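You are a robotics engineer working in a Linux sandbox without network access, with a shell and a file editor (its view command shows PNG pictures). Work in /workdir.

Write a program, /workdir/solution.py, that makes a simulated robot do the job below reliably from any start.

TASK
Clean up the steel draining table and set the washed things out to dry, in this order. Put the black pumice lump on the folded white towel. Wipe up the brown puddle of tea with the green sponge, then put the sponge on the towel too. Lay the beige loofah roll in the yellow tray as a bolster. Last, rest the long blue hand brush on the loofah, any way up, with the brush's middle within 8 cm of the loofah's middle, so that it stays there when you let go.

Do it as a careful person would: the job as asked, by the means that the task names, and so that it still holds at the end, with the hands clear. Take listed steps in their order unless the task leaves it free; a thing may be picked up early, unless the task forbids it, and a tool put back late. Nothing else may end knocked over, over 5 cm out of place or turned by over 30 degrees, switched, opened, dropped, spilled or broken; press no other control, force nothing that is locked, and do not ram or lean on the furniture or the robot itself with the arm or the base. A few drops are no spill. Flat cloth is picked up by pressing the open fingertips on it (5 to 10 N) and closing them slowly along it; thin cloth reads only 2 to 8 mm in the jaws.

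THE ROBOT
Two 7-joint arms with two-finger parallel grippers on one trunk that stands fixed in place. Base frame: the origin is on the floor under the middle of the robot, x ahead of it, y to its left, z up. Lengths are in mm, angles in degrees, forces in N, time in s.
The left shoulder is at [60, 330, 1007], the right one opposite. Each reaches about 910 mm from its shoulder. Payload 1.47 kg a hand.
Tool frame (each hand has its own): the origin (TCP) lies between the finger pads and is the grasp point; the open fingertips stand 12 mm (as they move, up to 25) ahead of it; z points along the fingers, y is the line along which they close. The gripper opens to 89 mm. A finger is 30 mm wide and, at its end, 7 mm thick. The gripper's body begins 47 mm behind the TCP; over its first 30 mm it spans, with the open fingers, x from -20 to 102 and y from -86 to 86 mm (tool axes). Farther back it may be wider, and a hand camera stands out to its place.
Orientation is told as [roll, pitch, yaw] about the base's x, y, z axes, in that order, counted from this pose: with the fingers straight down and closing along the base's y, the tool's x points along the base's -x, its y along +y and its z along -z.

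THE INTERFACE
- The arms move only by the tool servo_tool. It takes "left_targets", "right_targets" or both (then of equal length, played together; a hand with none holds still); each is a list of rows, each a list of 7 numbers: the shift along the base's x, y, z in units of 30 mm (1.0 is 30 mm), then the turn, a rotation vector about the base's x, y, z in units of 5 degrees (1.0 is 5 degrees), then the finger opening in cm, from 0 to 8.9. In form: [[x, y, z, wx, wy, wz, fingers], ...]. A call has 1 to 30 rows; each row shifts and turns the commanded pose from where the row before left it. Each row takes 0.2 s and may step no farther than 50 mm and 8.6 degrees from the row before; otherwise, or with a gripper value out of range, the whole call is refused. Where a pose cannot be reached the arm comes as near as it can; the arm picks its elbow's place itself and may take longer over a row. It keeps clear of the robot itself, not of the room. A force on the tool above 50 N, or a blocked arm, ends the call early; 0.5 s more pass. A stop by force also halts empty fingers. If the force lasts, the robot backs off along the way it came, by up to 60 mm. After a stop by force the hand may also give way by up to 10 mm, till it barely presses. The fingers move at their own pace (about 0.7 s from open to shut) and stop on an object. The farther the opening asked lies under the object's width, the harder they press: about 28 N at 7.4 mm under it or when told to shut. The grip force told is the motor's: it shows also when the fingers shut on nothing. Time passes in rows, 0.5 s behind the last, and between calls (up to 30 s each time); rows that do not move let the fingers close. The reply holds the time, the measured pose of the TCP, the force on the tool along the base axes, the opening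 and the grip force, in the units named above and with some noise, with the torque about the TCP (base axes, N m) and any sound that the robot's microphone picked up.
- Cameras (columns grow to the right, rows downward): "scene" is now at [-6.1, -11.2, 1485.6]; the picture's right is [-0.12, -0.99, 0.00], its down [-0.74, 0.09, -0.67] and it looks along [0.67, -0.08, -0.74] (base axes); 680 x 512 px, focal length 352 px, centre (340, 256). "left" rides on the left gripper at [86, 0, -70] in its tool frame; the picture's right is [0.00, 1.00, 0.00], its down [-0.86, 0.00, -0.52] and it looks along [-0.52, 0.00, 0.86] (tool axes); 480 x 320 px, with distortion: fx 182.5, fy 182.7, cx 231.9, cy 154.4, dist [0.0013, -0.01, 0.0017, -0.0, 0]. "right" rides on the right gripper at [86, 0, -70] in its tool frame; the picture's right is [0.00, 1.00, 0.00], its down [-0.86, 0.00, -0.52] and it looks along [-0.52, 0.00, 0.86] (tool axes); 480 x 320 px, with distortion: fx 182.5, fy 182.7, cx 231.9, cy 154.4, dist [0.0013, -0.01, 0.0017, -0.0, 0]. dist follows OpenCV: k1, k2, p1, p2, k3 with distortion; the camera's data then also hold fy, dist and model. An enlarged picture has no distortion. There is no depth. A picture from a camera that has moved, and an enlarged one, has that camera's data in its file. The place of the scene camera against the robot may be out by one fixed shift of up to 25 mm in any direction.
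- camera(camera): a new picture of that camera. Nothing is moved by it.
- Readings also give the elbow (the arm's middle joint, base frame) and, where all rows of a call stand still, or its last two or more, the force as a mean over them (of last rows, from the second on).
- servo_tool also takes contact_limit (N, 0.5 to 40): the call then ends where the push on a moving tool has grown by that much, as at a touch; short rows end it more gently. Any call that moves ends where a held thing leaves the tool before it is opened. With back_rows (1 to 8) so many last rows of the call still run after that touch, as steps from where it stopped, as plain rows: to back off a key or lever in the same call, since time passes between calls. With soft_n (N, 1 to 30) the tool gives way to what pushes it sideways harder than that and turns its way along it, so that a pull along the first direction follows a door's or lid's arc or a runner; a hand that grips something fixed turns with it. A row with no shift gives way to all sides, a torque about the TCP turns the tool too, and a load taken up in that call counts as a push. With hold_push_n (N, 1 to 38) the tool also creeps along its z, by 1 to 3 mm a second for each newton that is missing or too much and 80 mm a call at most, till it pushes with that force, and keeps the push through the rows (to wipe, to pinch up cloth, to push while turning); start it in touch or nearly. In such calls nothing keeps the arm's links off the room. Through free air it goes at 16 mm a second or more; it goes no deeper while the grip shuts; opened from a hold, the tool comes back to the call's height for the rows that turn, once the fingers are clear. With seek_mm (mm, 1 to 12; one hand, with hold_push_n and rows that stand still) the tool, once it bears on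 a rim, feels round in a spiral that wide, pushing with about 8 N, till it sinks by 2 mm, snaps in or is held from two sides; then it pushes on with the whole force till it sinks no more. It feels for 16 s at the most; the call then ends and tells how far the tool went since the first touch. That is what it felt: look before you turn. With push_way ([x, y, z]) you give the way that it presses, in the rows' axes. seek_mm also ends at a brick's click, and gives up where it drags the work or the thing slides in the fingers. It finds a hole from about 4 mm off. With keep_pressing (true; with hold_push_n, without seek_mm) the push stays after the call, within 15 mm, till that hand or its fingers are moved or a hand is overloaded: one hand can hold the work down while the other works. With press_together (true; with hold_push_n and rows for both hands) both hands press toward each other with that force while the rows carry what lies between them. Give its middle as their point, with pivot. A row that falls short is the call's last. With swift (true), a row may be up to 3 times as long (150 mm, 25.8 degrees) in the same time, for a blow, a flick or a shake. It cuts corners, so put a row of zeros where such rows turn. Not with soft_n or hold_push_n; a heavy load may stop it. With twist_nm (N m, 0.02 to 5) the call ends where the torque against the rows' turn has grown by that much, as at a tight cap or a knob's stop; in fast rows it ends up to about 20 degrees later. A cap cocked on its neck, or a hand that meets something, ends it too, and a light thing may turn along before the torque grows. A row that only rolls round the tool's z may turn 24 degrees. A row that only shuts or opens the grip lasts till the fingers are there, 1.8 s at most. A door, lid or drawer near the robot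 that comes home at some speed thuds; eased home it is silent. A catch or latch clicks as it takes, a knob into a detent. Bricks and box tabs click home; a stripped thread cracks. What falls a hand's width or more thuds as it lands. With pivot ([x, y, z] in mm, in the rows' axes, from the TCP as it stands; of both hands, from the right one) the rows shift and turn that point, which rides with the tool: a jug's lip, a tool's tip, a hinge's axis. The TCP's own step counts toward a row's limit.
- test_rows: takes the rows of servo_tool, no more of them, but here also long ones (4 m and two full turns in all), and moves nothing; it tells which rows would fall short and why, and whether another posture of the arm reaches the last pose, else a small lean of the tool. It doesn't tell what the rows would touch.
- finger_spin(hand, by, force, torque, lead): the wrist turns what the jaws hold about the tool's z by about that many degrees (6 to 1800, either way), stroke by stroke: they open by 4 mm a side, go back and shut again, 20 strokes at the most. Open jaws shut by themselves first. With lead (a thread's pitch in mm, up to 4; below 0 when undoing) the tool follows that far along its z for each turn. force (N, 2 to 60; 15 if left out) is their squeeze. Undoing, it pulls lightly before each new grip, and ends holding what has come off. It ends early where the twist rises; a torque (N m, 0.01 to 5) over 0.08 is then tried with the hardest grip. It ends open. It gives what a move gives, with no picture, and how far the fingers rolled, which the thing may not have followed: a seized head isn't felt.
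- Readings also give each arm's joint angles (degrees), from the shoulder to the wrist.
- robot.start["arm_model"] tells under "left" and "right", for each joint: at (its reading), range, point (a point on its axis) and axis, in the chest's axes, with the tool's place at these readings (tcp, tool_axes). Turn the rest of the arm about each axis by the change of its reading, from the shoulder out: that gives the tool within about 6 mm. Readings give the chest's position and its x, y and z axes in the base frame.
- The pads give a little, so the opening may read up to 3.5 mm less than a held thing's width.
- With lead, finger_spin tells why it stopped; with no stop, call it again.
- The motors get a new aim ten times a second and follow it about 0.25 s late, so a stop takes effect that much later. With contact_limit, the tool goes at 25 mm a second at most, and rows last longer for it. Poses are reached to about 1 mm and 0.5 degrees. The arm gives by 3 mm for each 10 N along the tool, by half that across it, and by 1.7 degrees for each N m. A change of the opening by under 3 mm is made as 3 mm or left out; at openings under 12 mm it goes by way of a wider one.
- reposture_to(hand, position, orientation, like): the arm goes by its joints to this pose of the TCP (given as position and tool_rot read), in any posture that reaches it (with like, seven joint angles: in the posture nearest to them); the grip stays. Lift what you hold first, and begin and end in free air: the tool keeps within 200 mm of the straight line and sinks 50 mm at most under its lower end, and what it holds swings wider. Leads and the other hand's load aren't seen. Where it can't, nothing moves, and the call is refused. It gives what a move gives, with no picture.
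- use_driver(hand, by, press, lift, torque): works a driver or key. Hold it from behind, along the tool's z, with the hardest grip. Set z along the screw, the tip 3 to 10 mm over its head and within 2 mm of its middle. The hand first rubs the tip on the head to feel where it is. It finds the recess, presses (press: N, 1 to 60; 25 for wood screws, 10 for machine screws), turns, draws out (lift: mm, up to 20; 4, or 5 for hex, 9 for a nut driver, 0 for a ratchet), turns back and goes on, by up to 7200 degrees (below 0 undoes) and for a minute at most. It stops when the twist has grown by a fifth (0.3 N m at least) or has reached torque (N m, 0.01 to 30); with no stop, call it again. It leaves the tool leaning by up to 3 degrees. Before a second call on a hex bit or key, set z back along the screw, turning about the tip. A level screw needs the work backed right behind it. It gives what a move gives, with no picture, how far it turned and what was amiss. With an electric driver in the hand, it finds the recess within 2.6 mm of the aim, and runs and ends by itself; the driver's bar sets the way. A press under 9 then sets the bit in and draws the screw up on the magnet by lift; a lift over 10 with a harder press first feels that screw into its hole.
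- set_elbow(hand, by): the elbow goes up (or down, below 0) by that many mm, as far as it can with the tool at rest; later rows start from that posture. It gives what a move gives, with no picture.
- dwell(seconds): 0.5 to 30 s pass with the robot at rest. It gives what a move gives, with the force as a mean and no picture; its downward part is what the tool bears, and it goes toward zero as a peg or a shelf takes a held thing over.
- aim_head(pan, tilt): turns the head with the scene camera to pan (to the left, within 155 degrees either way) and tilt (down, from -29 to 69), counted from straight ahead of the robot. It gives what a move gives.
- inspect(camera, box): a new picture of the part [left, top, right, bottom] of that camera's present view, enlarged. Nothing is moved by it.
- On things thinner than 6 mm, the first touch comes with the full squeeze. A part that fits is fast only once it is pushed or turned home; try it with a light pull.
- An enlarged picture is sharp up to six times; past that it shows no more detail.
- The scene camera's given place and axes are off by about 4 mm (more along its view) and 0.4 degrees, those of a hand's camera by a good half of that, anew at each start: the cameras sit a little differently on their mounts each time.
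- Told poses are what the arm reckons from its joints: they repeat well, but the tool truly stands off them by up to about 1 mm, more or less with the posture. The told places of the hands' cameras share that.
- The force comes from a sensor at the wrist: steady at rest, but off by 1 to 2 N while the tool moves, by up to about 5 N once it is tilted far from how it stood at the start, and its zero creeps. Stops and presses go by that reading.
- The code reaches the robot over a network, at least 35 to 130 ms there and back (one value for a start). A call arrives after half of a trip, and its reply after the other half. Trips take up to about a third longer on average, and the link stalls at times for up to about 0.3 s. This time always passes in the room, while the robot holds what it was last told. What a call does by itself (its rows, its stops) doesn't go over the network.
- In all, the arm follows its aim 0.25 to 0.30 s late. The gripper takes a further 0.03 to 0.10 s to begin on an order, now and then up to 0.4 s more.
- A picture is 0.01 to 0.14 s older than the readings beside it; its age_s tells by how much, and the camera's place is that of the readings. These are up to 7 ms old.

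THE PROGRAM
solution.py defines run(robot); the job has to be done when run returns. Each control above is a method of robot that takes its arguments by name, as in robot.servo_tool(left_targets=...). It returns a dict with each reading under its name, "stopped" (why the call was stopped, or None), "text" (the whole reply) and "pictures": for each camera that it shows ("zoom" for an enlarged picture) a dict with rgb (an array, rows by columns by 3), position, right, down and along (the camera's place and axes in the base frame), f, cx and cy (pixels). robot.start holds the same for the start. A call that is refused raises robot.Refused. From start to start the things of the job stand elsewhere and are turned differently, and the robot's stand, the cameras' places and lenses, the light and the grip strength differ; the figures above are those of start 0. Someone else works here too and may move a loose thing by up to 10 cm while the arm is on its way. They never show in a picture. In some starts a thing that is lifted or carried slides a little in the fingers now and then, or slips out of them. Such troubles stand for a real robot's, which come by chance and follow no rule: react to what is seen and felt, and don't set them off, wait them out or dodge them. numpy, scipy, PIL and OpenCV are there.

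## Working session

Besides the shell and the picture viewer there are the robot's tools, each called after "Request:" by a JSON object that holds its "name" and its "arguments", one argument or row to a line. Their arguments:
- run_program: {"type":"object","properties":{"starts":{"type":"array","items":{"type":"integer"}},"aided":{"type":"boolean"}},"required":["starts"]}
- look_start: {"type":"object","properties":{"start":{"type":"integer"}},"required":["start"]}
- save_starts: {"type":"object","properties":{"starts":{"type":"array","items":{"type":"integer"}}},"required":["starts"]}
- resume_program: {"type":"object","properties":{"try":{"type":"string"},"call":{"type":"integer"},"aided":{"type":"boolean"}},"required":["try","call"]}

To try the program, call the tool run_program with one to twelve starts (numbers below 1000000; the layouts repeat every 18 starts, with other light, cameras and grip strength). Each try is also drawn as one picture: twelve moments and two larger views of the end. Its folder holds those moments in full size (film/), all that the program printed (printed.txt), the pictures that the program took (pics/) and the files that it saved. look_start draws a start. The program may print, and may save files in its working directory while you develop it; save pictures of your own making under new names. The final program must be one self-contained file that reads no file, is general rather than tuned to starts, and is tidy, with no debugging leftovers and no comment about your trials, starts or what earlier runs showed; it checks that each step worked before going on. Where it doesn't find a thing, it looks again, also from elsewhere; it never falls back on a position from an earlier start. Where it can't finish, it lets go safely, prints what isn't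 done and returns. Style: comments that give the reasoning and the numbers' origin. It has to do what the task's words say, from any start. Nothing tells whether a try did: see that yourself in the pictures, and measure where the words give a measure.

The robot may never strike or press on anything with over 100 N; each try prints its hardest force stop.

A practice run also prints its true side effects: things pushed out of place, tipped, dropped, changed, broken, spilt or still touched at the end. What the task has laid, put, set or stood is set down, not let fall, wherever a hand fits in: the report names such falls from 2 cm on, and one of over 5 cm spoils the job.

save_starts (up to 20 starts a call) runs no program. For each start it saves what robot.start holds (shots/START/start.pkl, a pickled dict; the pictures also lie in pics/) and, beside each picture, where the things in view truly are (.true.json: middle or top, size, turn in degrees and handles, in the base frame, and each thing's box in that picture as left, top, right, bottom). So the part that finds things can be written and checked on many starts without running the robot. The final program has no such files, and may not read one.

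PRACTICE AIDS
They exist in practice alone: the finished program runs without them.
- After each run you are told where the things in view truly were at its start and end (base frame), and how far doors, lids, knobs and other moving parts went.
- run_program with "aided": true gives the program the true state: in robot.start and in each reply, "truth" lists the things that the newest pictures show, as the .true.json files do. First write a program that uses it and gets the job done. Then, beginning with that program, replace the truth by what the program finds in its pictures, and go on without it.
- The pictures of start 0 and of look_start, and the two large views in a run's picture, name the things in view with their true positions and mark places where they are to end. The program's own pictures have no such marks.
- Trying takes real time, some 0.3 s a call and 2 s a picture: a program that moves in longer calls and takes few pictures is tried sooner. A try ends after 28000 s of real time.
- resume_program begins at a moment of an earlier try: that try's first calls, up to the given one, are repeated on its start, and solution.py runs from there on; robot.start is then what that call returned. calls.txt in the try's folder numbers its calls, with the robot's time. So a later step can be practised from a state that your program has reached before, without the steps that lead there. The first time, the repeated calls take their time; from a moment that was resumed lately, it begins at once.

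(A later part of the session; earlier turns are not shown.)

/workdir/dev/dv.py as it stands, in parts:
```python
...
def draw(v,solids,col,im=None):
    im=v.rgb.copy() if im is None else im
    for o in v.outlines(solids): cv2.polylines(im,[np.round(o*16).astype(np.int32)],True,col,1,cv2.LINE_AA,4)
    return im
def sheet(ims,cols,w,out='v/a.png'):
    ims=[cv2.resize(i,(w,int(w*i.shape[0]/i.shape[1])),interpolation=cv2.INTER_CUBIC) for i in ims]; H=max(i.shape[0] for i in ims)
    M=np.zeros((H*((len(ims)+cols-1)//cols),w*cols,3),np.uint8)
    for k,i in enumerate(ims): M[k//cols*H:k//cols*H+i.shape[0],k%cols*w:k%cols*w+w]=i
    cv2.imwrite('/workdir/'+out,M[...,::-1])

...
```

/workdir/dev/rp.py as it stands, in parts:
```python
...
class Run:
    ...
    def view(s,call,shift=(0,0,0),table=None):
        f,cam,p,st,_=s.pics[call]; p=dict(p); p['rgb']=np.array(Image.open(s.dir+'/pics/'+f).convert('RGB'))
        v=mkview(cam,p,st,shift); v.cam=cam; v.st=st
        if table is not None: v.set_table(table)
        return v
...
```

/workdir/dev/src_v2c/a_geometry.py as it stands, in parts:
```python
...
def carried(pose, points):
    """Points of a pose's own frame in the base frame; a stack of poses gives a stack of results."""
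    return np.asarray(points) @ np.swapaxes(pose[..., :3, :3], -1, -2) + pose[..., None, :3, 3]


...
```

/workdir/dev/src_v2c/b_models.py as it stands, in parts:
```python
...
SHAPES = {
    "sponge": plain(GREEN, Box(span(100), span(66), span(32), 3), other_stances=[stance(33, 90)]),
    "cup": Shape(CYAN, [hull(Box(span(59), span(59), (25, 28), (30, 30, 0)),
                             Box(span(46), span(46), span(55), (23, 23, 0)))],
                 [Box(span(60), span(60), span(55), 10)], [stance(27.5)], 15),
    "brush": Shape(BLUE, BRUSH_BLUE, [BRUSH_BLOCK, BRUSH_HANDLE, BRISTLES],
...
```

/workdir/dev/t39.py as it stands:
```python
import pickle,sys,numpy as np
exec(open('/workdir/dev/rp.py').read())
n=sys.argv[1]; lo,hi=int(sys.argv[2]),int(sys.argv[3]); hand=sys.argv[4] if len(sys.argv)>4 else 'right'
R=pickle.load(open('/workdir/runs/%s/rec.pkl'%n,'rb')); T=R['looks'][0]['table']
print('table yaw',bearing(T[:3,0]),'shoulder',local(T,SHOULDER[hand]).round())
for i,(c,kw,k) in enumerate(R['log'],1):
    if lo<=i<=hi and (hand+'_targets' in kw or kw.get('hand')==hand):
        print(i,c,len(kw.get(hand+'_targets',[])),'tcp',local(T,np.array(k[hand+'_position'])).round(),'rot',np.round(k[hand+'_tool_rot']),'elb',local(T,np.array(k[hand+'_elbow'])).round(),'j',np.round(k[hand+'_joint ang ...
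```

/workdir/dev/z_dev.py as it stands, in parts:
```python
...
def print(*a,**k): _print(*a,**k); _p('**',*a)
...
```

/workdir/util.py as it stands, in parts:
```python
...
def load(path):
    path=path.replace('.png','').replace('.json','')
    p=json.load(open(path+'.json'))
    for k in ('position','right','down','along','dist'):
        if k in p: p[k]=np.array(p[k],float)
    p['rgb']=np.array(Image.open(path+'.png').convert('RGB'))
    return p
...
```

Request:
{"name": "run_program", "arguments": {
  "starts": [109,107,118,119,120,121],
  "aided": true
}}

```text
start 109: the program ran to its end; ended at 522 s after 263 calls; force stops 0; side effects: none; picture: runs/053_start109/film.png
truly, at the start (base frame, mm): pumice lump middle [438.0, 420.0, 874.0], turned -66.0 degrees; folded hand towel middle [570.0, -200.0, 887.0], turned 180.0 degrees; sponge middle [500.0, -20.0, 876.0]; loofah middle [638.0, 357.0, 891.0], turned 65.0 degrees; pocket finds tray inside top [689.0, 123.0, 864.0], turned -96.0 degrees; hand brush middle [852.0, -143.0, 899.0], turned -116.0 degrees; dosing cup middle [516.0, 350.0, 888.0], turned 180.0 degrees; pocket finds tray middle [689.0, 123.0, 880.0], turned -96.0 degrees
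truly, at the end (base frame, mm): pumice lump middle [526.0, -202.0, 929.0], turned 146.0 degrees; folded hand towel middle [570.0, -200.0, 887.0], turned 180.0 degrees; sponge middle [613.0, -208.0, 931.0]; loofah middle [689.0, 126.0, 895.0], turned -91.0 degrees; pocket finds tray inside top [694.0, 121.0, 864.0], turned -96.0 degrees; hand brush middle [687.0, 110.0, 954.0], turned 92.0 degrees; dosing cup middle [516.0, 350.0, 888.0], turned 180.0 degrees
truly, parts that move: sensor soap dispenser power button slides from 0 (shut) to 3 (open) mm: -0 at the start, -0 to -0 on the way, -0 at the end; sensor soap dispenser pump rod slides from 0 (shut) to 13 (open) mm: -0 at the start, -0 to -0 on the way, -0 at the end; cold tap turns from 0 (shut) to 85 (open) degrees: -0 at the start, -0 to -0 on the way, -0 at the end
INJECTED brush 8 mm off the ridge
All done.
cpu 85 s, sim 522 s, 263 calls

start 107: the program ran to its end; ended at 1176 s after 599 calls; force stops 0; side effects: none; picture: runs/053_start107/film.png
truly, at the start (base frame, mm): pumice lump middle [544.0, 224.0, 874.0], turned -15.0 degrees; folded hand towel middle [584.0, -192.0, 887.0], turned -9.0 degrees; sponge middle [500.0, -20.0, 876.0]; loofah middle [674.0, 338.0, 891.0], turned 118.0 degrees; pocket finds tray inside top [678.0, 130.0, 864.0], turned -90.0 degrees; hand brush middle [799.0, -20.0, 899.0], turned 180.0 degrees; dosing cup middle [534.0, 350.0, 888.0], turned 180.0 degrees; pocket finds tray middle [678.0, 130.0, 880.0], turned -90.0 degrees
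truly, at the end (base frame, mm): pumice lump middle [539.0, -186.0, 929.0], turned -44.0 degrees; folded hand towel middle [584.0, -192.0, 887.0], turned -9.0 degrees; sponge middle [633.0, -203.0, 931.0]; loofah middle [679.0, 130.0, 895.0], turned 88.0 degrees; pocket finds tray inside top [678.0, 130.0, 864.0], turned -90.0 degrees; hand brush middle [518.0, 111.0, 890.0], turned 91.0 degrees; dosing cup middle [534.0, 350.0, 888.0], turned 180.0 degrees
truly, parts that move: sensor soap dispenser power button slides from 0 (shut) to 3 (open) mm: -0 at the start, -0 to -0 on the way, -0 at the end; sensor soap dispenser pump rod slides from 0 (shut) to 13 (open) mm: -0 at the start, -0 to -0 on the way, -0 at the end; cold tap turns from 0 (shut) to 85 (open) degrees: -0 at the start, -0 to -0 on the way, -0 at the end; tap spout turns from 0 (shut) to 60 (open) degrees: 0 at the start, 0 to 0 on the way, 0 at the end
Trying again: the brush slipped out of the left hand.
Trying again: the brush slipped out of the left hand.
Trying again: the left hand got no proper hold.
Trying again: the left hand got no proper hold.
Trying again: the brush slipped out of the left hand.
Giving up after too many tries.
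Not done: rest the brush on the loofah.
cpu 277 s, sim 1176 s, 599 calls

start 118: the program ran to its end; ended at 555 s after 281 calls; force stops 0; side effects: none; picture: runs/053_start118/film.png
truly, at the start (base frame, mm): pumice lump middle [569.0, -54.0, 874.0], turned 132.0 degrees; folded hand towel middle [243.0, -549.0, 887.0], turned -130.0 degrees; sponge middle [340.0, -368.0, 876.0]; loofah middle [713.0, -245.0, 891.0], turned 11.0 degrees; pocket finds tray inside top [538.0, -354.0, 864.0], turned -141.0 degrees; hand brush middle [497.0, -713.0, 899.0], turned 90.0 degrees; pocket finds tray middle [538.0, -354.0, 880.0], turned -141.0 degrees; laundry soap middle [689.0, -562.0, 878.0], turned -135.0 degrees
truly, at the end (base frame, mm): pumice lump middle [220.0, -596.0, 929.0], turned -57.0 degrees; folded hand towel middle [243.0, -549.0, 887.0], turned -130.0 degrees; sponge middle [276.0, -512.0, 931.0]; loofah middle [529.0, -357.0, 894.0], turned 36.0 degrees; pocket finds tray inside top [538.0, -354.0, 864.0], turned -141.0 degrees; hand brush middle [513.0, -370.0, 954.0], turned 39.0 degrees
truly, parts that move: sensor soap dispenser power button slides from 0 (shut) to 3 (open) mm: -0 at the start, -0 to -0 on the way, -0 at the end; sensor soap dispenser pump rod slides from 0 (shut) to 13 (open) mm: -0 at the start, -0 to -0 on the way, -0 at the end; cold tap turns from 0 (shut) to 85 (open) degrees: -0 at the start, -0 to -0 on the way, -0 at the end
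INJECTED brush 8 mm off the ridge
All done.
cpu 116 s, sim 555 s, 281 calls

start 119: the program ran to its end; ended at 580 s after 319 calls; force stops 0; side effects: none; picture: runs/053_start119/film.png
truly, at the start (base frame, mm): pumice lump middle [479.0, 115.0, 874.0], turned 56.0 degrees; folded hand towel middle [645.0, -307.0, 887.0], turned 166.0 degrees; sponge middle [500.0, -120.0, 876.0]; loofah middle [646.0, 272.0, 891.0], turned 85.0 degrees; pocket finds tray inside top [667.0, 55.0, 864.0], turned -167.0 degrees; hand brush middle [820.0, -120.0, 899.0], turned 180.0 degrees; dosing cup middle [555.0, 250.0, 888.0], turned 180.0 degrees
truly, at the end (base frame, mm): pumice lump middle [586.0, -290.0, 929.0], turned -4.0 degrees; folded hand towel middle [645.0, -307.0, 887.0], turned 166.0 degrees; sponge middle [684.0, -318.0, 931.0]; loofah middle [667.0, 54.0, 895.0], turned -169.0 degrees; hand brush middle [638.0, 48.0, 954.0], turned 12.0 degrees; dosing cup middle [555.0, 250.0, 888.0], turned 180.0 degrees
truly, parts that move: sensor soap dispenser power button slides from 0 (shut) to 3 (open) mm: -0 at the start, -0 to -0 on the way, -0 at the end; sensor soap dispenser pump rod slides from 0 (shut) to 13 (open) mm: -0 at the start, -0 to -0 on the way, -0 at the end; cold tap turns from 0 (shut) to 85 (open) degrees: -0 at the start, -0 to -0 on the way, -0 at the end; tap spout turns from 0 (shut) to 60 (open) degrees: 0 at the start, 0 to 0 on the way, 0 at the end
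INJECTED brush 8 mm off the ridge
Trying again: the brush slipped out of the right hand.
All done.
cpu 91 s, sim 580 s, 318 calls

start 120: the program ran to its end; ended at 461 s after 242 calls; force stops 0; side effects: pumice on the floor; finds tray was pushed out of place; folded hand towel was pushed out of place; picture: runs/053_start120/film.png
truly, at the start (base frame, mm): pumice lump middle [444.0, 264.0, 874.0], turned 44.0 degrees; folded hand towel middle [677.0, -280.0, 887.0], turned -89.0 degrees; sponge middle [500.0, -120.0, 876.0]; loofah middle [655.0, 255.0, 891.0], turned 74.0 degrees; pocket finds tray inside top [706.0, 22.0, 864.0], turned -10.0 degrees; hand brush middle [806.0, -120.0, 899.0], turned 180.0 degrees; dosing cup middle [541.0, 250.0, 888.0], turned 180.0 degrees; pocket finds tray middle [706.0, 22.0, 880.0], turned -10.0 degrees
truly, at the end (base frame, mm): pumice lump middle [805.0, -711.0, 14.0], turned 87.0 degrees; folded hand towel middle [658.0, -400.0, 866.0], turned -59.0 degrees; sponge middle [635.0, -352.0, 935.0]; loofah middle [623.0, -35.0, 895.0], turned -39.0 degrees; pocket finds tray inside top [646.0, -13.0, 864.0], turned -37.0 degrees; hand brush middle [516.0, -186.0, 890.0], turned 95.0 degrees; dosing cup middle [541.0, 250.0, 888.0], turned 180.0 degrees
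truly, parts that move: sensor soap dispenser power button slides from 0 (shut) to 3 (open) mm: -0 at the start, -0 to -0 on the way, -0 at the end; sensor soap dispenser pump rod slides from 0 (shut) to 13 (open) mm: -0 at the start, -0 to -0 on the way, -0 at the end; cold tap turns from 0 (shut) to 85 (open) degrees: -0 at the start, -0 to -0 on the way, -0 at the end; tap spout turns from 0 (shut) to 60 (open) degrees: 0 at the start, 0 to 0 on the way, 0 at the end
INJECTED brush 8 mm off the ridge
Trying again: the brush slipped out of the left hand.
Giving up: the towel cannot be found.
Not done: put the pumice on the towel; put the sponge on the towel; rest the brush on the loofah.
cpu 72 s, sim 461 s, 242 calls

start 121: the program ran to its end; ended at 318 s after 171 calls; force stops 0; side effects: none; picture: runs/053_start121/film.png
truly, at the start (base frame, mm): pumice lump middle [444.0, 289.0, 874.0], turned -61.0 degrees; folded hand towel middle [570.0, -250.0, 887.0], turned 180.0 degrees; sponge middle [500.0, -70.0, 876.0]; loofah middle [664.0, 321.0, 891.0], turned 77.0 degrees; pocket finds tray inside top [660.0, 80.0, 864.0], turned -90.0 degrees; hand brush middle [781.0, -70.0, 899.0], turned 180.0 degrees; dosing cup middle [516.0, 300.0, 888.0], turned 180.0 degrees; pocket finds tray middle [660.0, 80.0, 880.0], turned -90.0 degrees
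truly, at the end (base frame, mm): pumice lump middle [619.0, -253.0, 929.0], turned -144.0 degrees; folded hand towel middle [570.0, -250.0, 887.0], turned 180.0 degrees; sponge middle [525.0, -251.0, 931.0]; loofah middle [624.0, 84.0, 895.0], turned -92.0 degrees; hand brush middle [679.0, 58.0, 930.0], turned 91.0 degrees; dosing cup middle [517.0, 301.0, 888.0], turned 179.0 degrees
truly, parts that move: sensor soap dispenser power button slides from 0 (shut) to 3 (open) mm: -0 at the start, -0 to -0 on the way, -0 at the end; sensor soap dispenser pump rod slides from 0 (shut) to 13 (open) mm: -0 at the start, -0 to -0 on the way, -0 at the end; cold tap turns from 0 (shut) to 85 (open) degrees: -0 at the start, -0 to -0 on the way, -0 at the end; tap spout turns from 0 (shut) to 60 (open) degrees: 0 at the start, 0 to 0 on the way, 0 at the end
INJECTED brush 8 mm off the ridge
All done.
cpu 54 s, sim 318 s, 171 calls
```

```bash
cd /workdir; sed -n '/route loofah/,$p' runs/053_start107/trace.txt | cut -c1-190 | sed -E 's/ (spo|cup|soa|dis|tow|pum)[?]?(\([^)]*\))?//g' | head -130
```

```text
[ 74 144.9] route loofah 1.1 L[x2 w61 lean12 st541 tw-63 b97] tray L[x2 w61 lean12 st573 tw-74 b99] (677,130,894)
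[ 80 158.1]   see 2 bru(13,-2,0|0) tra loo
[ 81 161.4]   fingers left 89 -> 88.8, 0.0 N (674,369,995)
[ 84 168.0]   fingers left 52 -> 60.9, 22.5 N (675,338,898)
[ 85 170.3] route loofah 0.8 L[x2 w61 lean12 st532 tw-65 b98] tray L[x2 w61 lean12 st573 tw-74 b99] (677,130,894)
[ 88 173.1]   see 2 bru(13,-2,0|0) tra loo#(0,-3,-1|-1)
[ 91 181.2]   touch gap 0.0
[ 92 183.5]   fingers left 81 -> 80.7, 0.1 N (677,133,902)
[ 95 186.2]   see 2 bru(13,-2,0|0) tra loo->[677, 133, 895]
[ 95 186.2] route brush 7.3 R[x75 w36 lean32 st565 tw-30 b73] meet(689,-46,1105)-180 R[x75 w36 lean90 st382 tw-16 b53] L[x28 w36 lean90 st504 tw11 b65]
[102 202.7]   see 2 bru tra loo
[103 206.8]   fingers right 60 -> 59.7, 0.0 N (684,-22,1003)
[106 213.2]   fingers right 26 -> 36.0, 28.1 N (723,-21,920)
[107 215.5] route brush 5.3 R[x75 w36 lean32 st556 tw-31 b73] meet(689,-46,1105)-180 R[x75 w36 lean90 st382 tw-16 b53] L[x28 w36 lean90 st504 tw11 b65]
[120 236.5]   see 1 bru#(2,-7,0|-3) tra loo(14,6,-0|5)
[123 243.8]   fingers left 26 -> 36.0, 26.6 N (661,-40,1104)
[124 245.3]   fingers right 69 -> 68.4, 0.0 N (614,-66,1105)
[139 270.6]   slid 0.0 mm 3.1 deg
[139 270.6]   see 2 bru#(0,-0,-5|0) tra loo(14,6,-0|5)
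[142 280.0]   touch gap -4.9
[143 283.7]   fingers left 76 -> 75.6, 0.2 N (517,140,888)
[146 286.4]   see 2 bru->[517, 113, 890] tra loo
[146 286.4] route brush 1.3 L[x51 w36 lean15 st412 tw-74 b101] loofah L[x51 w36 lean17 st578 tw-75 b103] (678,101,954)
[149 292.2]   see 2 bru tra loo
[150 296.5]   fingers left 70 -> 69.6, 0.0 N (518,189,989)
[153 303.0]   fingers left 26 -> 36.0, 26.6 N (521,167,893)
[154 305.3] route brush 0.7 L[x51 w36 lean15 st415 tw-76 b102] loofah L[x51 w36 lean17 st570 tw-75 b103] (670,101,954)
[154 305.3]   ridge along -4.0 lateral -0.4 yaw -0.4
[157 308.8]   slid 0.0 mm 0.1 deg
[157 308.8]   see 2 bru#(0,3,0|-0) tra loo(15,7,-0|5)
[160 314.9]   see 2 bru#(-1,4,7|0) tra? loo(15,7,-0|5)
[163 322.0]   touch gap 8.3
[164 326.1]   fingers left 76 -> 75.6, 0.1 N (518,164,901)
[167 328.8]   see 2 bru->[517, 109, 890] tra loo
[167 328.8] route brush 1.4 L[x51 w36 lean15 st418 tw-76 b101] loofah L[x51 w36 lean17 st578 tw-75 b103] (678,101,954)
[170 334.1]   see 2 bru tra loo
[171 338.1]   fingers left 70 -> 69.6, 0.1 N (522,186,989)
[174 344.6]   fingers left 26 -> 36.0, 27.4 N (522,163,892)
[175 346.9] route brush 0.7 L[x51 w36 lean15 st419 tw-77 b102] loofah L[x51 w36 lean17 st570 tw-75 b103] (670,101,954)
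[175 346.9]   ridge along -4.0 lateral -0.4 yaw -0.4
[178 350.4]   slid 0.0 mm 0.3 deg
[178 350.4]   see 2 bru#(-0,3,0|-1) tra loo(15,5,-0|5)
[181 356.3]   see 2 bru#(-1,3,-0|-0) tra? loo(15,5,-0|5)
[184 364.3]   touch gap 0.4
[185 367.2]   fingers left 76 -> 75.6, 0.1 N (517,162,893)
[188 369.9]   see 2 bru->[518, 108, 890] tra loo
[188 369.9] route brush 1.4 L[x51 w36 lean15 st417 tw-75 b101] loofah L[x51 w36 lean17 st578 tw-75 b103] (678,101,954)
[191 375.5]   see 2 bru(4,2,0|-4) tra loo
[192 379.4]   fingers left 70 -> 69.6, 0.1 N (522,186,989)
[195 385.9]   fingers left 26 -> 36.0, 25.4 N (525,161,893)
[196 388.2] route brush 0.7 L[x51 w36 lean15 st422 tw-77 b102] loofah L[x51 w36 lean17 st570 tw-75 b103] (670,101,954)
[196 388.2]   ridge along -4.0 lateral -0.4 yaw -0.4
[199 391.8]   slid 0.0 mm 0.3 deg
[199 391.8]   see 2 bru#(1,2,1|-0) tra loo(15,5,-0|5)
[202 397.7]   see 2 bru#(1,3,0|0) tra? loo(15,5,-0|5)
[205 405.3]   touch gap 1.2
[206 408.2]   fingers left 76 -> 75.6, 0.0 N (518,164,893)
[209 410.9]   see 2 bru->[518, 110, 890] tra loo
[209 410.9] route brush 1.4 L[x51 w36 lean15 st416 tw-75 b101] loofah L[x51 w36 lean17 st578 tw-75 b103] (678,101,954)
[212 416.2]   see 2 bru tra loo
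[213 420.2]   fingers left 70 -> 69.6, 0.0 N (521,187,988)
[216 426.7]   fingers left 26 -> 36.0, 26.5 N (521,161,893)
[217 429.0] route brush 0.7 L[x51 w36 lean15 st417 tw-76 b101] loofah L[x51 w36 lean17 st570 tw-75 b103] (670,101,954)
[217 429.0]   ridge along -4.0 lateral -0.4 yaw -0.4
[220 432.5]   see 2 bru#(0,-0,-0|-1) tra loo(15,6,-0|5)
[223 438.2]   see 2 bru#(0,0,6|-0) tra? loo(15,6,-0|5)
[226 445.7]   touch gap 5.8
[227 449.8]   fingers left 76 -> 75.6, 0.0 N (517,163,898)
[230 452.5]   see 2 bru->[518, 112, 890] tra loo
[230 452.5] route brush 1.4 L[x51 w36 lean15 st415 tw-76 b101] loofah L[x51 w36 lean17 st578 tw-75 b103] (678,101,954)
[233 457.9]   see 2 bru tra loo
[234 461.6]   fingers left 70 -> 70.5, 0.1 N (521,189,989)
[237 468.1]   fingers left 26 -> 36.0, 27.1 N (521,164,893)
[238 470.1]   STOP stopped in row 7 (left hand): the held thing left the tool; the commanded pose is now the measured one
[239 471.4]   fingers left 46 -> 45.6, 0.1 N (520,164,938)
[240 474.2] ** Trying again: the brush slipped out of the left hand.
[242 474.2]   see 2 bru tra loo
[242 474.2]   EXAMINE loofah
[247 483.2]   see 3 bru tra loo
[247 483.2] route loofah 1.6 L[x4 w61 lean22 st559 tw-75 b96] tray L[x4 w61 lean22 st563 tw-77 b97] (677,128,894)
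[250 490.8]   see 2 bru tra loo
[251 494.8]   fingers left 85 -> 84.9, 0.1 N (675,171,996)
[254 501.4]   fingers left 52 -> 61.2, 22.7 N (675,134,904)
[255 503.7] route loofah 0.7 L[x4 w61 lean22 st559 tw-76 b97] tray L[x4 w61 lean22 st565 tw-77 b97] (678,128,894)
[258 504.8]   see 2 bru tra loo#(0,-3,-1|1)
[261 514.0]   touch gap 0.5
[262 516.2]   fingers left 81 -> 80.7, 0.0 N (679,132,903)
[265 518.9]   see 2 bru tra loo->[679, 131, 895]
[265 518.9] route brush 1.5 L[x51 w36 lean15 st415 tw-76 b102] loofah L[x51 w36 lean17 st581 tw-76 b103] (679,99,954)
[268 525.4]   see 2 bru tra loo
[269 529.4]   fingers left 70 -> 69.6, 0.1 N (521,189,988)
[272 535.9]   fingers left 26 -> 36.0, 26.4 N (524,164,893)
[273 538.2] route brush 0.8 L[x51 w36 lean15 st422 tw-79 b102] loofah L[x51 w36 lean17 st574 tw-76 b103] (671,99,954)
[273 538.2]   ridge along -3.9 lateral -0.1 yaw 1.5
[276 541.9]   see 2 bru#(0,2,0|-1) tra loo(15,6,-0|4)
[279 547.6]   see 2 bru#(-0,1,0|-0) tra? loo(15,6,-0|4)
[282 555.4]   touch gap 0.7
[283 559.1]   fingers left 76 -> 75.6, 0.0 N (518,163,893)
[286 561.8]   see 2 bru->[517, 110, 890] tra loo
[286 561.8] route brush 1.5 L[x51 w36 lean15 st415 tw-75 b101] loofah L[x51 w36 lean17 st581 tw-76 b103] (679,99,954)
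[289 567.4]   see 2 bru tra loo
[290 571.4]   fingers left 70 -> 70.5, 0.0 N (520,186,989)
[293 578.1]   fingers left 26 -> 36.0, 27.8 N (521,161,893)
[294 580.5] route brush 0.8 L[x51 w36 lean15 st418 tw-76 b101] loofah L[x51 w36 lean17 st574 tw-76 b103] (671,99,954)
[294 580.5]   ridge along -3.9 lateral -0.1 yaw 1.5
[297 584.0]   see 2 bru#(0,0,0|-1) tra loo(16,4,-0|3)
[300 589.7]   see 2 bru#(0,0,1|-0) tra? loo(16,4,-0|3)
[303 597.4]   touch gap 1.2
[304 600.1]   fingers left 76 -> 75.9, 0.1 N (517,163,893)
[307 602.8]   see 2 bru->[518, 112, 890] tra loo(-3,-2,-0|4)
[307 602.8] route brush 1.5 L[x51 w36 lean15 st416 tw-76 b101] loofah L[x51 w36 lean17 st581 tw-76 b103] (679,99,954)
[310 607.7]   see 2 bru tra loo
[311 611.6]   fingers left 70 -> 69.9, 0.1 N (521,188,989)
[314 618.4]   fingers left 26 -> 36.0, 27.9 N (523,167,893)
[315 620.7] route brush 0.8 L[x51 w36 lean15 st418 tw-77 b102] loofah L[x51 w36 lean17 st574 tw-76 b103] (671,99,954)
[315 620.7]   ridge along -3.9 lateral -0.1 yaw 1.5
[318 624.3]   slid 0.0 mm 0.2 deg
[318 624.3]   see 2 bru#(-0,4,0|-0) tra loo(15,2,-0|4)
[321 630.1]   see 2 bru#(-1,5,14|0) tra? loo(15,2,-0|4)
[324 637.0]   touch gap 10.2
[325 641.1]   fingers left 76 -> 75.6, 0.0 N (517,163,902)
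[328 643.8]   see 2 bru->[518, 109, 890] tra loo
[328 643.8] route brush 1.5 L[x51 w36 lean15 st417 tw-75 b101] loofah L[x51 w36 lean17 st581 tw-76 b103] (679,99,954)
[331 648.6]   see 2 bru tra loo
[332 652.7]   fingers left 70 -> 70.5, 0.1 N (521,185,988)
[335 659.2]   fingers left 26 -> 36.0, 27.1 N (521,161,892)
[336 661.5] route brush 0.8 L[x51 w36 lean15 st418 tw-76 b101] loofah L[x51 w36 lean17 st574 tw-76 b103] (671,99,954)
[336 661.5]   ridge along -3.9 lateral -0.1 yaw 1.5
[339 665.3]   see 2 bru#(1,1,-0|-1) tra loo(15,2,-0|3)
[342 670.9]   see 2 bru#(-0,1,-0|-0) tra? loo(15,2,-0|3)
```

```bash
cd /workdir && sed -n '/route brush/,$p' runs/053_start120/trace.txt | cut -c1-230 | head -60; echo -----; sed -n '/route brush/,$p' runs/053_start121/trace.txt | cut -c1-200 | tail -14
```

```text
[ 99 188.8] route brush 8.0 R[x12 w36 lean32 st581 tw-20 b71] meet(680,-64,1105)180 R[x12 w36 lean90 st428 tw-14 b55] L[x53 w36 lean90 st454 tw14 b50]
[107 205.6]   see 2 spo cup bru tra soa dis tow?(6,4,0|-2) loo pum(8,-5,-1|0)
[108 209.6]   fingers right 60 -> 59.5, 0.0 N (742,-119,1005)
[111 215.9]   fingers right 26 -> 36.0, 22.4 N (796,-122,919)
[112 218.1] route brush 4.3 R[x12 w36 lean32 st580 tw-20 b71] meet(680,-64,1105)180 R[x12 w36 lean90 st428 tw-14 b55] L[x53 w36 lean90 st454 tw14 b50]
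[125 237.2]   see 1 spo cup bru#(3,-1,0|0) tra soa dis tow?(6,4,0|-2) loo pum?(8,-5,-1|0)
[128 244.4]   fingers left 26 -> 36.0, 20.9 N (628,-57,1106)
[129 245.6]   fingers right 69 -> 68.4, 0.1 N (668,-84,1106)
[139 260.7] route brush 0.0 L[x53 w36 lean90 st454 tw15 b50] loofah L[x53 w36 lean27 st533 tw18 b80] (737,24,954)
[139 260.7]   ridge along 1.4 lateral 0.0 yaw 1.0
[146 270.0]   see 2 spo cup bru#(3,1,1|0) tra soa? dis? tow?(6,4,0|-2) loo pum(8,-5,-1|0)
[149 278.1]   touch gap 0.2
[150 281.9]   fingers left 76 -> 76.0, 0.1 N (685,33,954)
[151 284.6] ** INJECTED brush 8 mm off the ridge
[153 284.6]   see 2 spo cup bru(-9,-2,24|1)->[734, 46, 930] tra soa? dis? tow?(6,4,0|-2) loo->[706, -6, 895] pum(8,-5,-1|0)
[153 284.6]   EXAMINE brush
[158 292.5]   see 3 spo cup bru tra? soa dis? tow?(6,4,0|-2) loo pum(8,-5,-1|0)
[164 304.3]   see 1 spo cup bru(-5,-1,4|1) tra? soa dis tow?(6,4,0|-2) loo pum(8,-5,-1|0)
[169 311.5]   see 2 spo cup bru tra? soa? dis tow?(6,4,0|-2) loo pum(8,-5,-1|0)
[176 324.8]   see 2 spo cup bru tra? soa dis tow?(6,4,0|-2) loo pum(5,-6,-1|0)
[182 337.1]   see 2 spo cup bru tra? soa dis tow?(6,4,0|-2) loo pum(5,-6,-1|0)
[189 350.3]   see 2 spo cup bru tra? soa dis tow?(6,4,0|-2) loo pum(5,-6,-1|0)
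[197 366.7]   see 2 spo cup bru tra? soa? dis? tow?(6,4,0|-2) loo pum(5,-6,-1|0)
[198 370.5]   fingers left 45 -> 44.9, 0.0 N (597,45,1033)
[201 377.0]   fingers left 26 -> 36.0, 22.4 N (634,49,941)
[204 388.0]   STOP stopped in row 9 (left hand): the held thing left the tool; the commanded pose is now the measured one
[205 389.4]   fingers left 46 -> 45.6, 0.0 N (510,-88,952)
[206 392.1] ** Trying again: the brush slipped out of the left hand.
[208 392.1]   see 2 spo(9,-5,-5|-1)->[635, -352, 935] cup bru->[516, -186, 890] tra->[646, -13, 880] soa? dis? tow-- loo(2,1,-0|-5)->[623, -35, 895] pum?(-121,381,914|0)->[805, -711, 14]
[214 404.0]   see 1 spo(9,-5,-5|-1) cup bru tra soa dis tow-- loo(2,1,-0|-5) pum?(-121,381,914|0)
[219 411.8]   see 2 spo(9,-5,-5|-1) cup bru tra soa dis tow-- loo pum?(-121,381,914|0)
[226 426.1]   see 2 spo cup bru tra soa dis tow-- loo pum--
[232 438.0]   see 2 spo cup bru tra soa dis tow-- loo pum--
[239 451.5]   see 2 spo cup bru tra soa dis tow-- loo pum(-76,347,860|0)
[239 451.5] ** Giving up: the towel cannot be found.
[242 460.8] ** Not done: put the pumice on the towel; put the sponge on the towel; rest the brush on the loofah.
[242 460.8] ** cpu 72 s, sim 461 s, 242 calls
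-----
[150 276.6] route brush 1.0 L[x51 w36 lean15 st425 tw-67 b99] loofah L[x51 w36 lean17 st572 tw-72 b102] (661,55,954)
[153 282.0]   see 2 spo cup(5,1,-0|0) bru tra soa dis?(6,-3,0|1) tow(3,-8,0|-9) loo pum(7,-5,-1|0)
[154 286.0]   fingers left 70 -> 69.9, 0.1 N (518,135,988)
[157 292.1]   fingers left 26 -> 35.9, 22.9 N (518,110,893)
[158 294.3] route brush 0.9 L[x51 w36 lean15 st423 tw-67 b99] loofah L[x51 w36 lean17 st580 tw-72 b102] (669,55,954)
[158 294.3]   ridge along 1.4 lateral -0.1 yaw -0.1
[161 297.6]   see 2 spo cup(5,1,-0|0) bru#(0,0,5|0) tra soa dis(6,-3,0|1) tow(3,-8,0|-9) loo pum(7,-5,-1|0)
[164 304.2]   touch gap 4.5
[165 307.2]   fingers left 76 -> 75.5, 0.0 N (668,105,958)
[166 309.8] ** INJECTED brush 8 mm off the ridge
[168 309.8]   see 2 spo cup(5,1,-0|0) bru(-8,7,15|4)->[679, 58, 930] tra soa dis(9,-3,0|1) tow(3,-8,0|-9) loo(39,-1,-0|0)->[624, 84, 895] pum(7,-5,-1|0)
[171 318.4]   see 1 spo cup(5,1,-0|0) bru(-8,7,15|4) tra soa dis(9,-3,0|1) tow(3,-8,0|-9) loo(39,-1,-0|0) pum(7,-5,-1|0)
[171 318.4] ** All done.
[171 318.4] ** cpu 54 s, sim 318 s, 171 calls
```

```bash
cd /workdir && python3 dev/t39.py 053_start120 196 206 left | cut -c1-150; cat > dev/t44.py <<'E'
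exec(open('/workdir/dev/rp.py').read())
ims=[]
for n,calls in (('053_start120',(157,196,197,207)),('053_start121',(167,168,171))):
    r=Run(n)
    for c in calls:
        if c not in r.pics: c=min(r.pics,key=lambda k:abs(k-c))
        L=max((l for l in r.looks if l['call']<c),key=lambda l:l['call'])
        v=r.view(c,L['shift'],L['table']); A=L['after']; im=v.rgb.copy()
        for nm,col in (('brush',(255,0,0)),('loofah',(0,255,0))):
            if nm in A: im=draw(v,[carried(A[nm],p) for p in SHAPES[nm].painted],col,im)
        ims.append(im)
r=Run('053_start120'); print(sorted(os.listdir(r.dir+'/film')))
sheet(ims,3,480)
E
python3 dev/t44.py
```

```text
table yaw 0.0 shoulder [-630.  354.  147.]
198 servo_tool 2 tcp [-93.  69. 173.] rot [ -5.  22. 174.] elb [-522.  313.  421.] j [  9.  13.  26.  97. -25.  56.  40.] 
199 servo_tool 5 tcp [-77.  72. 131.] rot [ -5.  22. 175.] elb [-502.  310.  412.] j [ 10.  18.  24.  98. -28.  51.  42.] 
200 servo_tool 13 tcp [-56.  73.  81.] rot [ -5.  22. 174.] elb [-475.  305.  396.] j [ 10.  24.  22.  98. -31.  46.  44.] 
201 servo_tool 2 tcp [-56.  73.  81.] rot [ -4.  22. 174.] elb [-475.  306.  397.] j [ 10.  23.  22.  98. -31.  45.  44.] 
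202 servo_tool 8 tcp [-56.  72. 131.] rot [ -4.  22. 174.] elb [-486.  308.  404.] j [ 10.  21.  24.  94. -28.  52.  40.] 
203 servo_tool 17 tcp [-144.  -23.  173.] rot [  1.  18. 115.] elb [-494.  323.  410.] j [ -2.  20.  44.  92.  -5.  58. -26.] 
204 servo_tool 9 tcp [-181.  -64.   92.] rot [-0. 25. 90.] elb [-469.  329.  396.] j [ -5.  26.  50. 103.  -1.  44. -51.] stopped in row 9 (left hand)
205 servo_tool 2 tcp [-181.  -64.   92.] rot [-0. 25. 90.] elb [-469.  329.  396.] j [ -5.  26.  50. 103.  -1.  44. -51.] 
206 servo_tool 10 tcp [-181.  -26.  174.] rot [-0. 25. 90.] elb [-512.  340.  420.] j [-14.  16.  54. 100.   8.  56. -56.] 
['00_0s.png', '01_18s.png', '02_46s.png', '03_62s.png', '04_96s.png', '05_127s.png', '06_165s.png', '07_206s.png', '08_256s.png', '09_301s.png', '10_377s.png', '11_461s.png']
```

View /workdir/v/a.png

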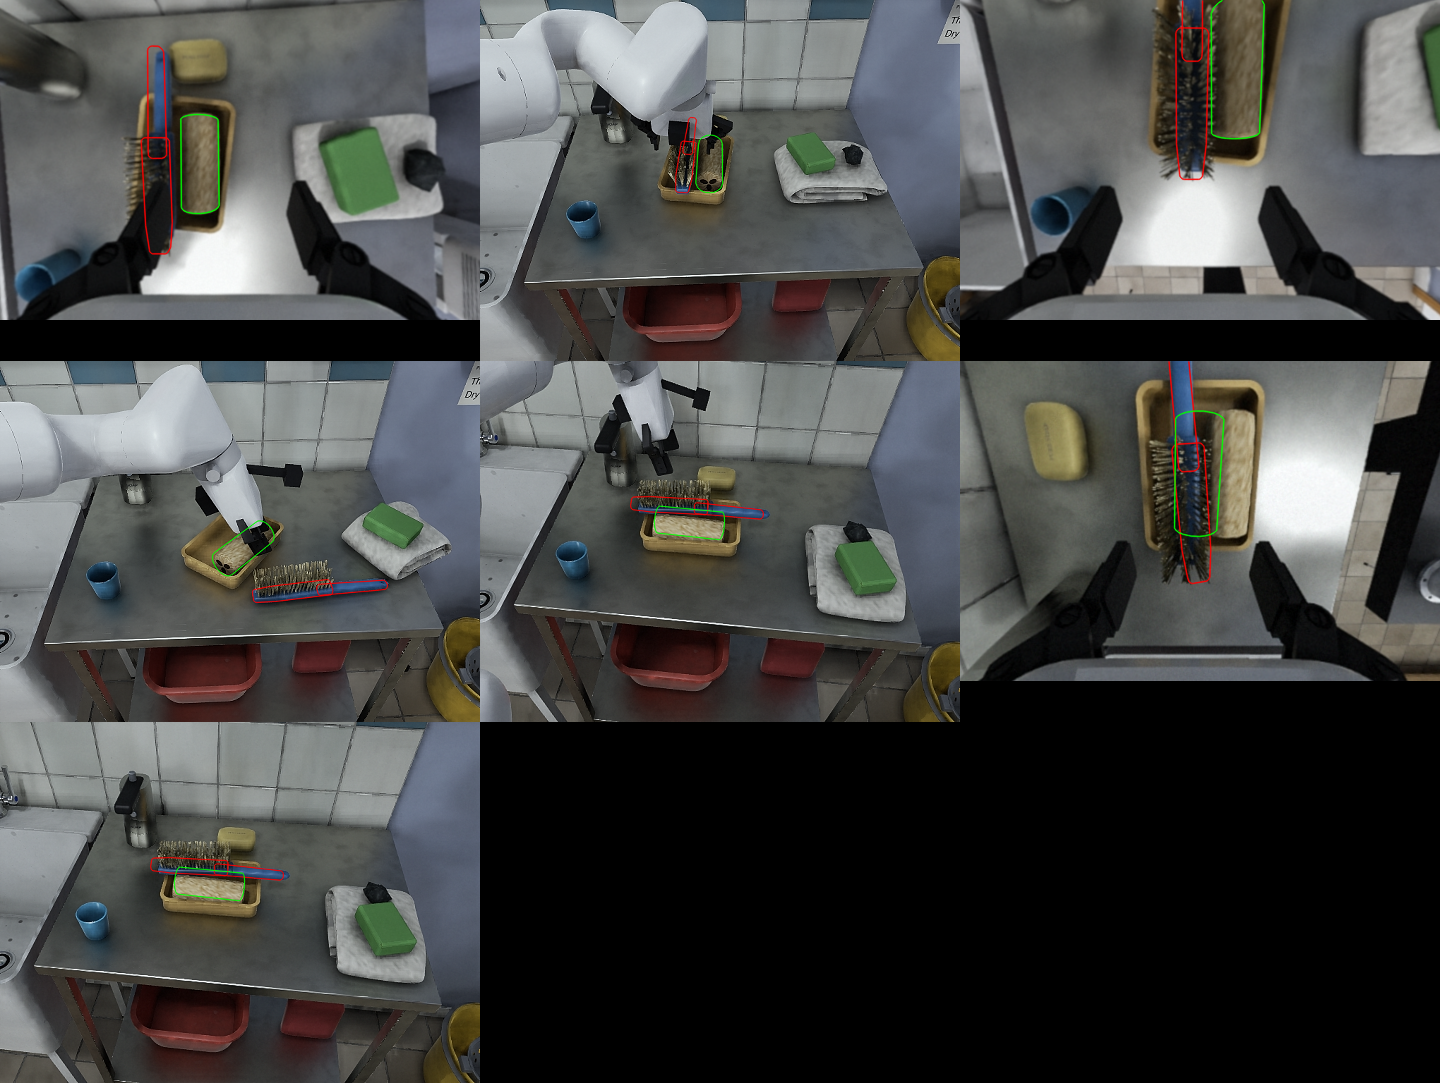

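```bash
cd /workdir && cat > dev/t45.py <<'E'
import pickle,glob,re,numpy as np
R=pickle.load(open('/workdir/runs/053_start120/rec.pkl','rb'))
for i in list(range(125,131))+list(range(144,150))+list(range(199,206)):
    c,kw,k=R['log'][i-1]
    if 'left_moment' in k: print(i,c,k['left_position'],k['left_wrist_force'],k['left_moment'],k['left_opening'],k['left_grasp_force'])
E
python3 dev/t45.py
for d in runs/04[2-9]_* runs/053_*; do [ -f $d/trace.txt ] && echo "$(basename $d) lays=$(grep -c 'ridge along' $d/trace.txt) exB=$(grep -c 'EXAMINE brush' $d/trace.txt) exL=$(grep -c 'EXAMINE loofah' $d/trace.txt) slips=$(grep -c 'slipped' $d/trace.txt) gaps=$(grep 'touch gap' $d/trace.txt | awk '{printf "%.0f ",$NF}' | cut -c1-60)"; done | awk '{s=$0; if ($0 ~ /exB=0 exL=0 slips=0/) n++; else print} END {print n" plain runs"}'
```

```text
126 servo_tool [606.5, -6.9, 1105.9] [0.4, 0.4, 0.0] [0.02, 0.01, -0.07] 68.4 0.1
127 servo_tool [627.7, -57.5, 1106.5] [0.3, 0.6, 0.2] [0.04, 0.02, -0.06] 68.4 0.0
128 servo_tool [627.9, -57.3, 1106.4] [0.3, 0.3, 0.2] [0.02, 0.07, -0.04] 36.0 20.9
129 servo_tool [627.9, -57.3, 1106.0] [0.4, 0.4, 0.0] [0.07, 0.04, -0.06] 36.0 20.5
130 servo_tool [627.8, -57.5, 1106.0] [0.5, 0.5, 0.1] [0.07, 0.04, -0.08] 36.0 20.7
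144 servo_tool [684.6, 33.8, 1015.1] [0.5, 0.2, 0.3] [-0.02, 0.11, -0.02] 36.0 21.2
147 servo_tool [684.2, 33.8, 996.5] [-0.1, 0.0, -0.1] [0.0, -0.01, 0.02] 36.0 21.3
148 servo_tool [684.9, 32.3, 970.1] [0.5, 0.3, -0.1] [-0.03, 0.07, -0.01] 36.0 20.9
149 servo_tool [685.5, 32.0, 955.4] [0.2, 0.2, 0.0] [-0.03, 0.0, -0.01] 36.0 20.7
199 servo_tool [613.0, 47.9, 991.0] [-0.1, 0.2, 0.1] [-0.03, -0.02, -0.01] 44.9 0.1
200 servo_tool [634.0, 48.5, 940.7] [0.2, 0.3, 0.0] [-0.04, 0.01, 0.0] 44.9 0.1
201 servo_tool [633.9, 48.6, 940.9] [0.0, 0.2, 0.1] [0.03, 0.02, 0.01] 36.0 22.4
202 servo_tool [634.4, 48.1, 990.7] [0.2, 0.3, -1.6] [-0.03, 0.02, -0.01] 36.0 22.8
203 servo_tool [546.5, -47.4, 1033.0] [0.1, 1.1, -1.1] [-0.11, 0.06, -0.04] 36.8 22.3
204 servo_tool [509.4, -88.3, 952.4] [0.0, 0.5, 0.5] [-0.01, -0.01, 0.0] 25.6 0.1
205 servo_tool [509.5, -88.4, 952.2] [0.4, 0.1, 0.0] [0.0, 0.05, -0.02] 45.6 0.0
042_start55 lays=0 exB=0 exL=0 slips=1 gaps=5 7 6 8 -0 -0 
044_start75 lays=3 exB=2 exL=2 slips=0 gaps=1 6 6 8 0 1 3 17 6 1 
044_start81 lays=1 exB=1 exL=0 slips=0 gaps=4 4 4 6 2 9 
044_start88 lays=2 exB=1 exL=1 slips=0 gaps=4 8 8 10 4 2 4 0 
046_start101 lays=1 exB=0 exL=0 slips=2 gaps=0 6 6 7 0 -3 
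046_start102 lays=0 exB=11 exL=0 slips=2 gaps=2 6 5 7 0 
046_start103 lays=1 exB=0 exL=0 slips=1 gaps=10 5 7 7 8 -1 6 
046_start104 lays=1 exB=0 exL=1 slips=2 gaps=0 7 8 9 -1 3 
046_start105 lays=1 exB=0 exL=0 slips=2 gaps=2 9 8 9 3 -2 0 
046_start107 lays=1 exB=11 exL=2 slips=2 gaps=4 6 6 8 -0 14 -5 
049_start14 lays=0 exB=0 exL=0 slips=2 gaps=
053_start107 lays=15 exB=0 exL=3 slips=3 gaps=1 6 6 8 0 -5 8 0 1 6 0 1 1 10 0 1 -0 10 8 9 1 0 -1 0 
053_start109 lays=2 exB=1 exL=1 slips=0 gaps=2 8 7 8 1 -1 -0 4 5 
053_start118 lays=2 exB=1 exL=1 slips=0 gaps=1 8 9 10 -0 0 2 0 -2 
053_start119 lays=2 exB=1 exL=2 slips=1 gaps=1 7 6 8 0 10 9 0 -0 5 
053_start120 lays=1 exB=1 exL=0 slips=1 gaps=6 6 6 7 -0 0 
40 plain runs
```

```bash
cd /workdir && grep -h "route brush.* loofah [LR]" runs/045_*/trace.txt runs/046_*/trace.txt runs/044_*/trace.txt | grep -o "loofah [LR]\[x[0-9-]* w[0-9]* lean[0-9]*" | sort | uniq -c | sort -rn | head -30; for d in runs/04[2-9]_* runs/05[0-3]_*; do [ -f $d/trace.txt ] && grep -H "slid [0-9.]* mm" $d/trace.txt | awk '$(NF-1)>5 || $(NF-3)>6' | cut -c6-90; done | head -30
```

```text
     12 loofah L[x30 w36 lean27
      9 loofah L[x53 w36 lean27
      6 loofah L[x51 w36 lean17
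      3 loofah L[x73 w36 lean27
      2 loofah R[x68 w36 lean5
      2 loofah L[x28 w36 lean17
      2 loofah L[x-2 w36 lean27
      2 loofah L[x-0 w36 lean17
      1 loofah L[x51 w36 lean13
      1 loofah L[x43 w36 lean17
042_start61/trace.txt:[121 238.4]   slid 0.0 mm 11.6 deg
042_start62/trace.txt:[113 232.9]   slid 0.0 mm 10.8 deg
042_start63/trace.txt:[113 231.4]   slid 0.0 mm 10.8 deg
042_start66/trace.txt:[112 228.2]   slid 0.0 mm 18.0 deg
042_start66/trace.txt:[124 244.2]   slid 0.0 mm 13.4 deg
042_start66/trace.txt:[127 247.6]   slid 0.0 mm 12.4 deg
044_start72/trace.txt:[119 242.8]   slid 0.0 mm 6.7 deg
044_start75/trace.txt:[184 394.6]   slid 0.0 mm 17.6 deg
044_start81/trace.txt:[112 235.3]   slid 0.0 mm 11.8 deg
044_start88/trace.txt:[101 214.6]   slid 0.0 mm 10.4 deg
046_start104/trace.txt:[157 348.7]   slid 0.0 mm 5.6 deg
053_start109/trace.txt:[121 233.1]   slid 1.3 mm 11.2 deg
053_start109/trace.txt:[165 322.7]   slid 4.5 mm 8.5 deg
053_start119/trace.txt:[125 233.1]   slid 8.8 mm 5.2 deg
```

```bash
cd /workdir && for n in 044_start75 044_start88 044_start81; do echo == $n; grep -B3 -A7 -m1 "ridge along" runs/$n/trace.txt | cut -c1-170 | sed -E 's/ (spo|cup|soa|dis|tow|pum)[?]?(\([^)]*\))?//g'; done; diff dev/src_v2a/f_goals.py src/f_goals.py; grep -n "def let_go" -A6 dev/src_v2a/h_job.py; ls -la --time-style=full-iso dev/src_v2a/h_job.py dev/src_v2b/h_job.py runs/044_start75/trace.txt runs/045_start1001/trace.txt | awk '{print $6,$7,$9}'
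```

```text
== 044_start75
[106 222.5]   fingers left 26 -> 36.1, 19.3 N (634,57,1104)
[107 223.7]   fingers right 69 -> 68.4, 0.1 N (596,22,1105)
[112 233.2] route brush 0.1 L[x51 w36 lean90 st413 tw14 b57] loofah L[x51 w36 lean17 st537 tw31 b93] (696,54,954)
[112 233.2]   ridge along 0.6 lateral 0.5 yaw 0.3
[118 241.3]   see 2 bru#(-2,-1,2|0) tra loo
[121 249.6]   touch gap 0.8
[122 253.2]   fingers left 76 -> 75.7, 0.0 N (645,52,954)
[125 255.8]   see 2 bru(6,1,3|0)->[702, 56, 951] tra loo?
[128 264.1]   see 1 bru(34,5,-21|1) tra loo?
[129 264.1]   see 1 bru(34,5,-21|1) tra loo?
[132 270.7]   see 2 bru tra loo?
== 044_start88
[104 222.4]   fingers left 26 -> 36.1, 18.5 N (676,171,1104)
[105 223.9]   fingers right 69 -> 68.8, 0.0 N (647,129,1105)
[110 234.0] route brush 0.3 L[x53 w36 lean90 st395 tw18 b45] loofah L[x53 w36 lean27 st563 tw30 b82] (754,16,954)
[110 234.0]   ridge along -12.4 lateral -0.7 yaw 0.0
[115 242.5]   see 2 bru#(-1,-0,2|-0) tra loo
[118 250.2]   touch gap 2.1
[119 255.1]   fingers left 76 -> 75.7, 0.1 N (701,16,956)
[122 257.8]   see 2 bru->[762, 15, 951] tra loo?
[122 257.8]   EXAMINE brush
[128 267.5]   see 3 bru tra loo?
[132 277.1]   see 1 bru? tra loo?
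== 044_start81
[102 216.5]   fingers left 26 -> 36.0, 26.5 N (652,221,1105)
[103 217.9]   fingers right 69 -> 69.4, 0.1 N (617,185,1105)
[107 228.0] route brush 0.2 L[x30 w36 lean90 st397 tw13 b66] loofah L[x30 w36 lean27 st555 tw28 b82] (740,49,954)
[107 228.0]   ridge along 4.1 lateral -0.3 yaw 0.6
[112 235.3]   slid 0.0 mm 11.8 deg
[112 235.3]   see 2 bru#(-2,1,-6|1) tra loo
[115 243.3]   touch gap 8.7
[116 248.2]   fingers left 76 -> 75.5, 0.0 N (709,49,965)
[119 250.8]   see 2 bru(15,-2,-13|-0)->[747, 50, 951] tra loo?
[119 250.8]   EXAMINE brush
[125 259.5]   see 3 bru(15,-2,-13|-0) tra loo?
13c13
<     is then well within the roll's length, and its middle 68 mm from the roll's (32 along, 59.5 above).
---
>     is then well within the roll's length, and its middle 66 mm from the roll's (28 along, 59.5 above).
16c16
<     return [Goal(level @ frame(yaw=yaw) @ frame((-32, 0, 59.5), pitch=5, roll=180), "loofah", 0) for yaw in (0, 180)]
---
>     return [Goal(level @ frame(yaw=yaw) @ frame((-28, 0, 59.5), pitch=5, roll=180), "loofah", 0) for yaw in (0, 180)]
300:    def let_go(self):
301-        hand, grip = self.hold
302-        self.body.fingers(hand, release_opening(grip), step=5)
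303-        self.held = self.hold = None
304-        self.draw_back(hand)
305-
306-    def put(self, goal):
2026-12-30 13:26:45.258449225 dev/src_v2a/h_job.py
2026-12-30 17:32:52.203453090 dev/src_v2b/h_job.py
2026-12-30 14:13:16.967301045 runs/044_start75/trace.txt
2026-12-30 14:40:24.671812354 runs/045_start1001/trace.txt
```

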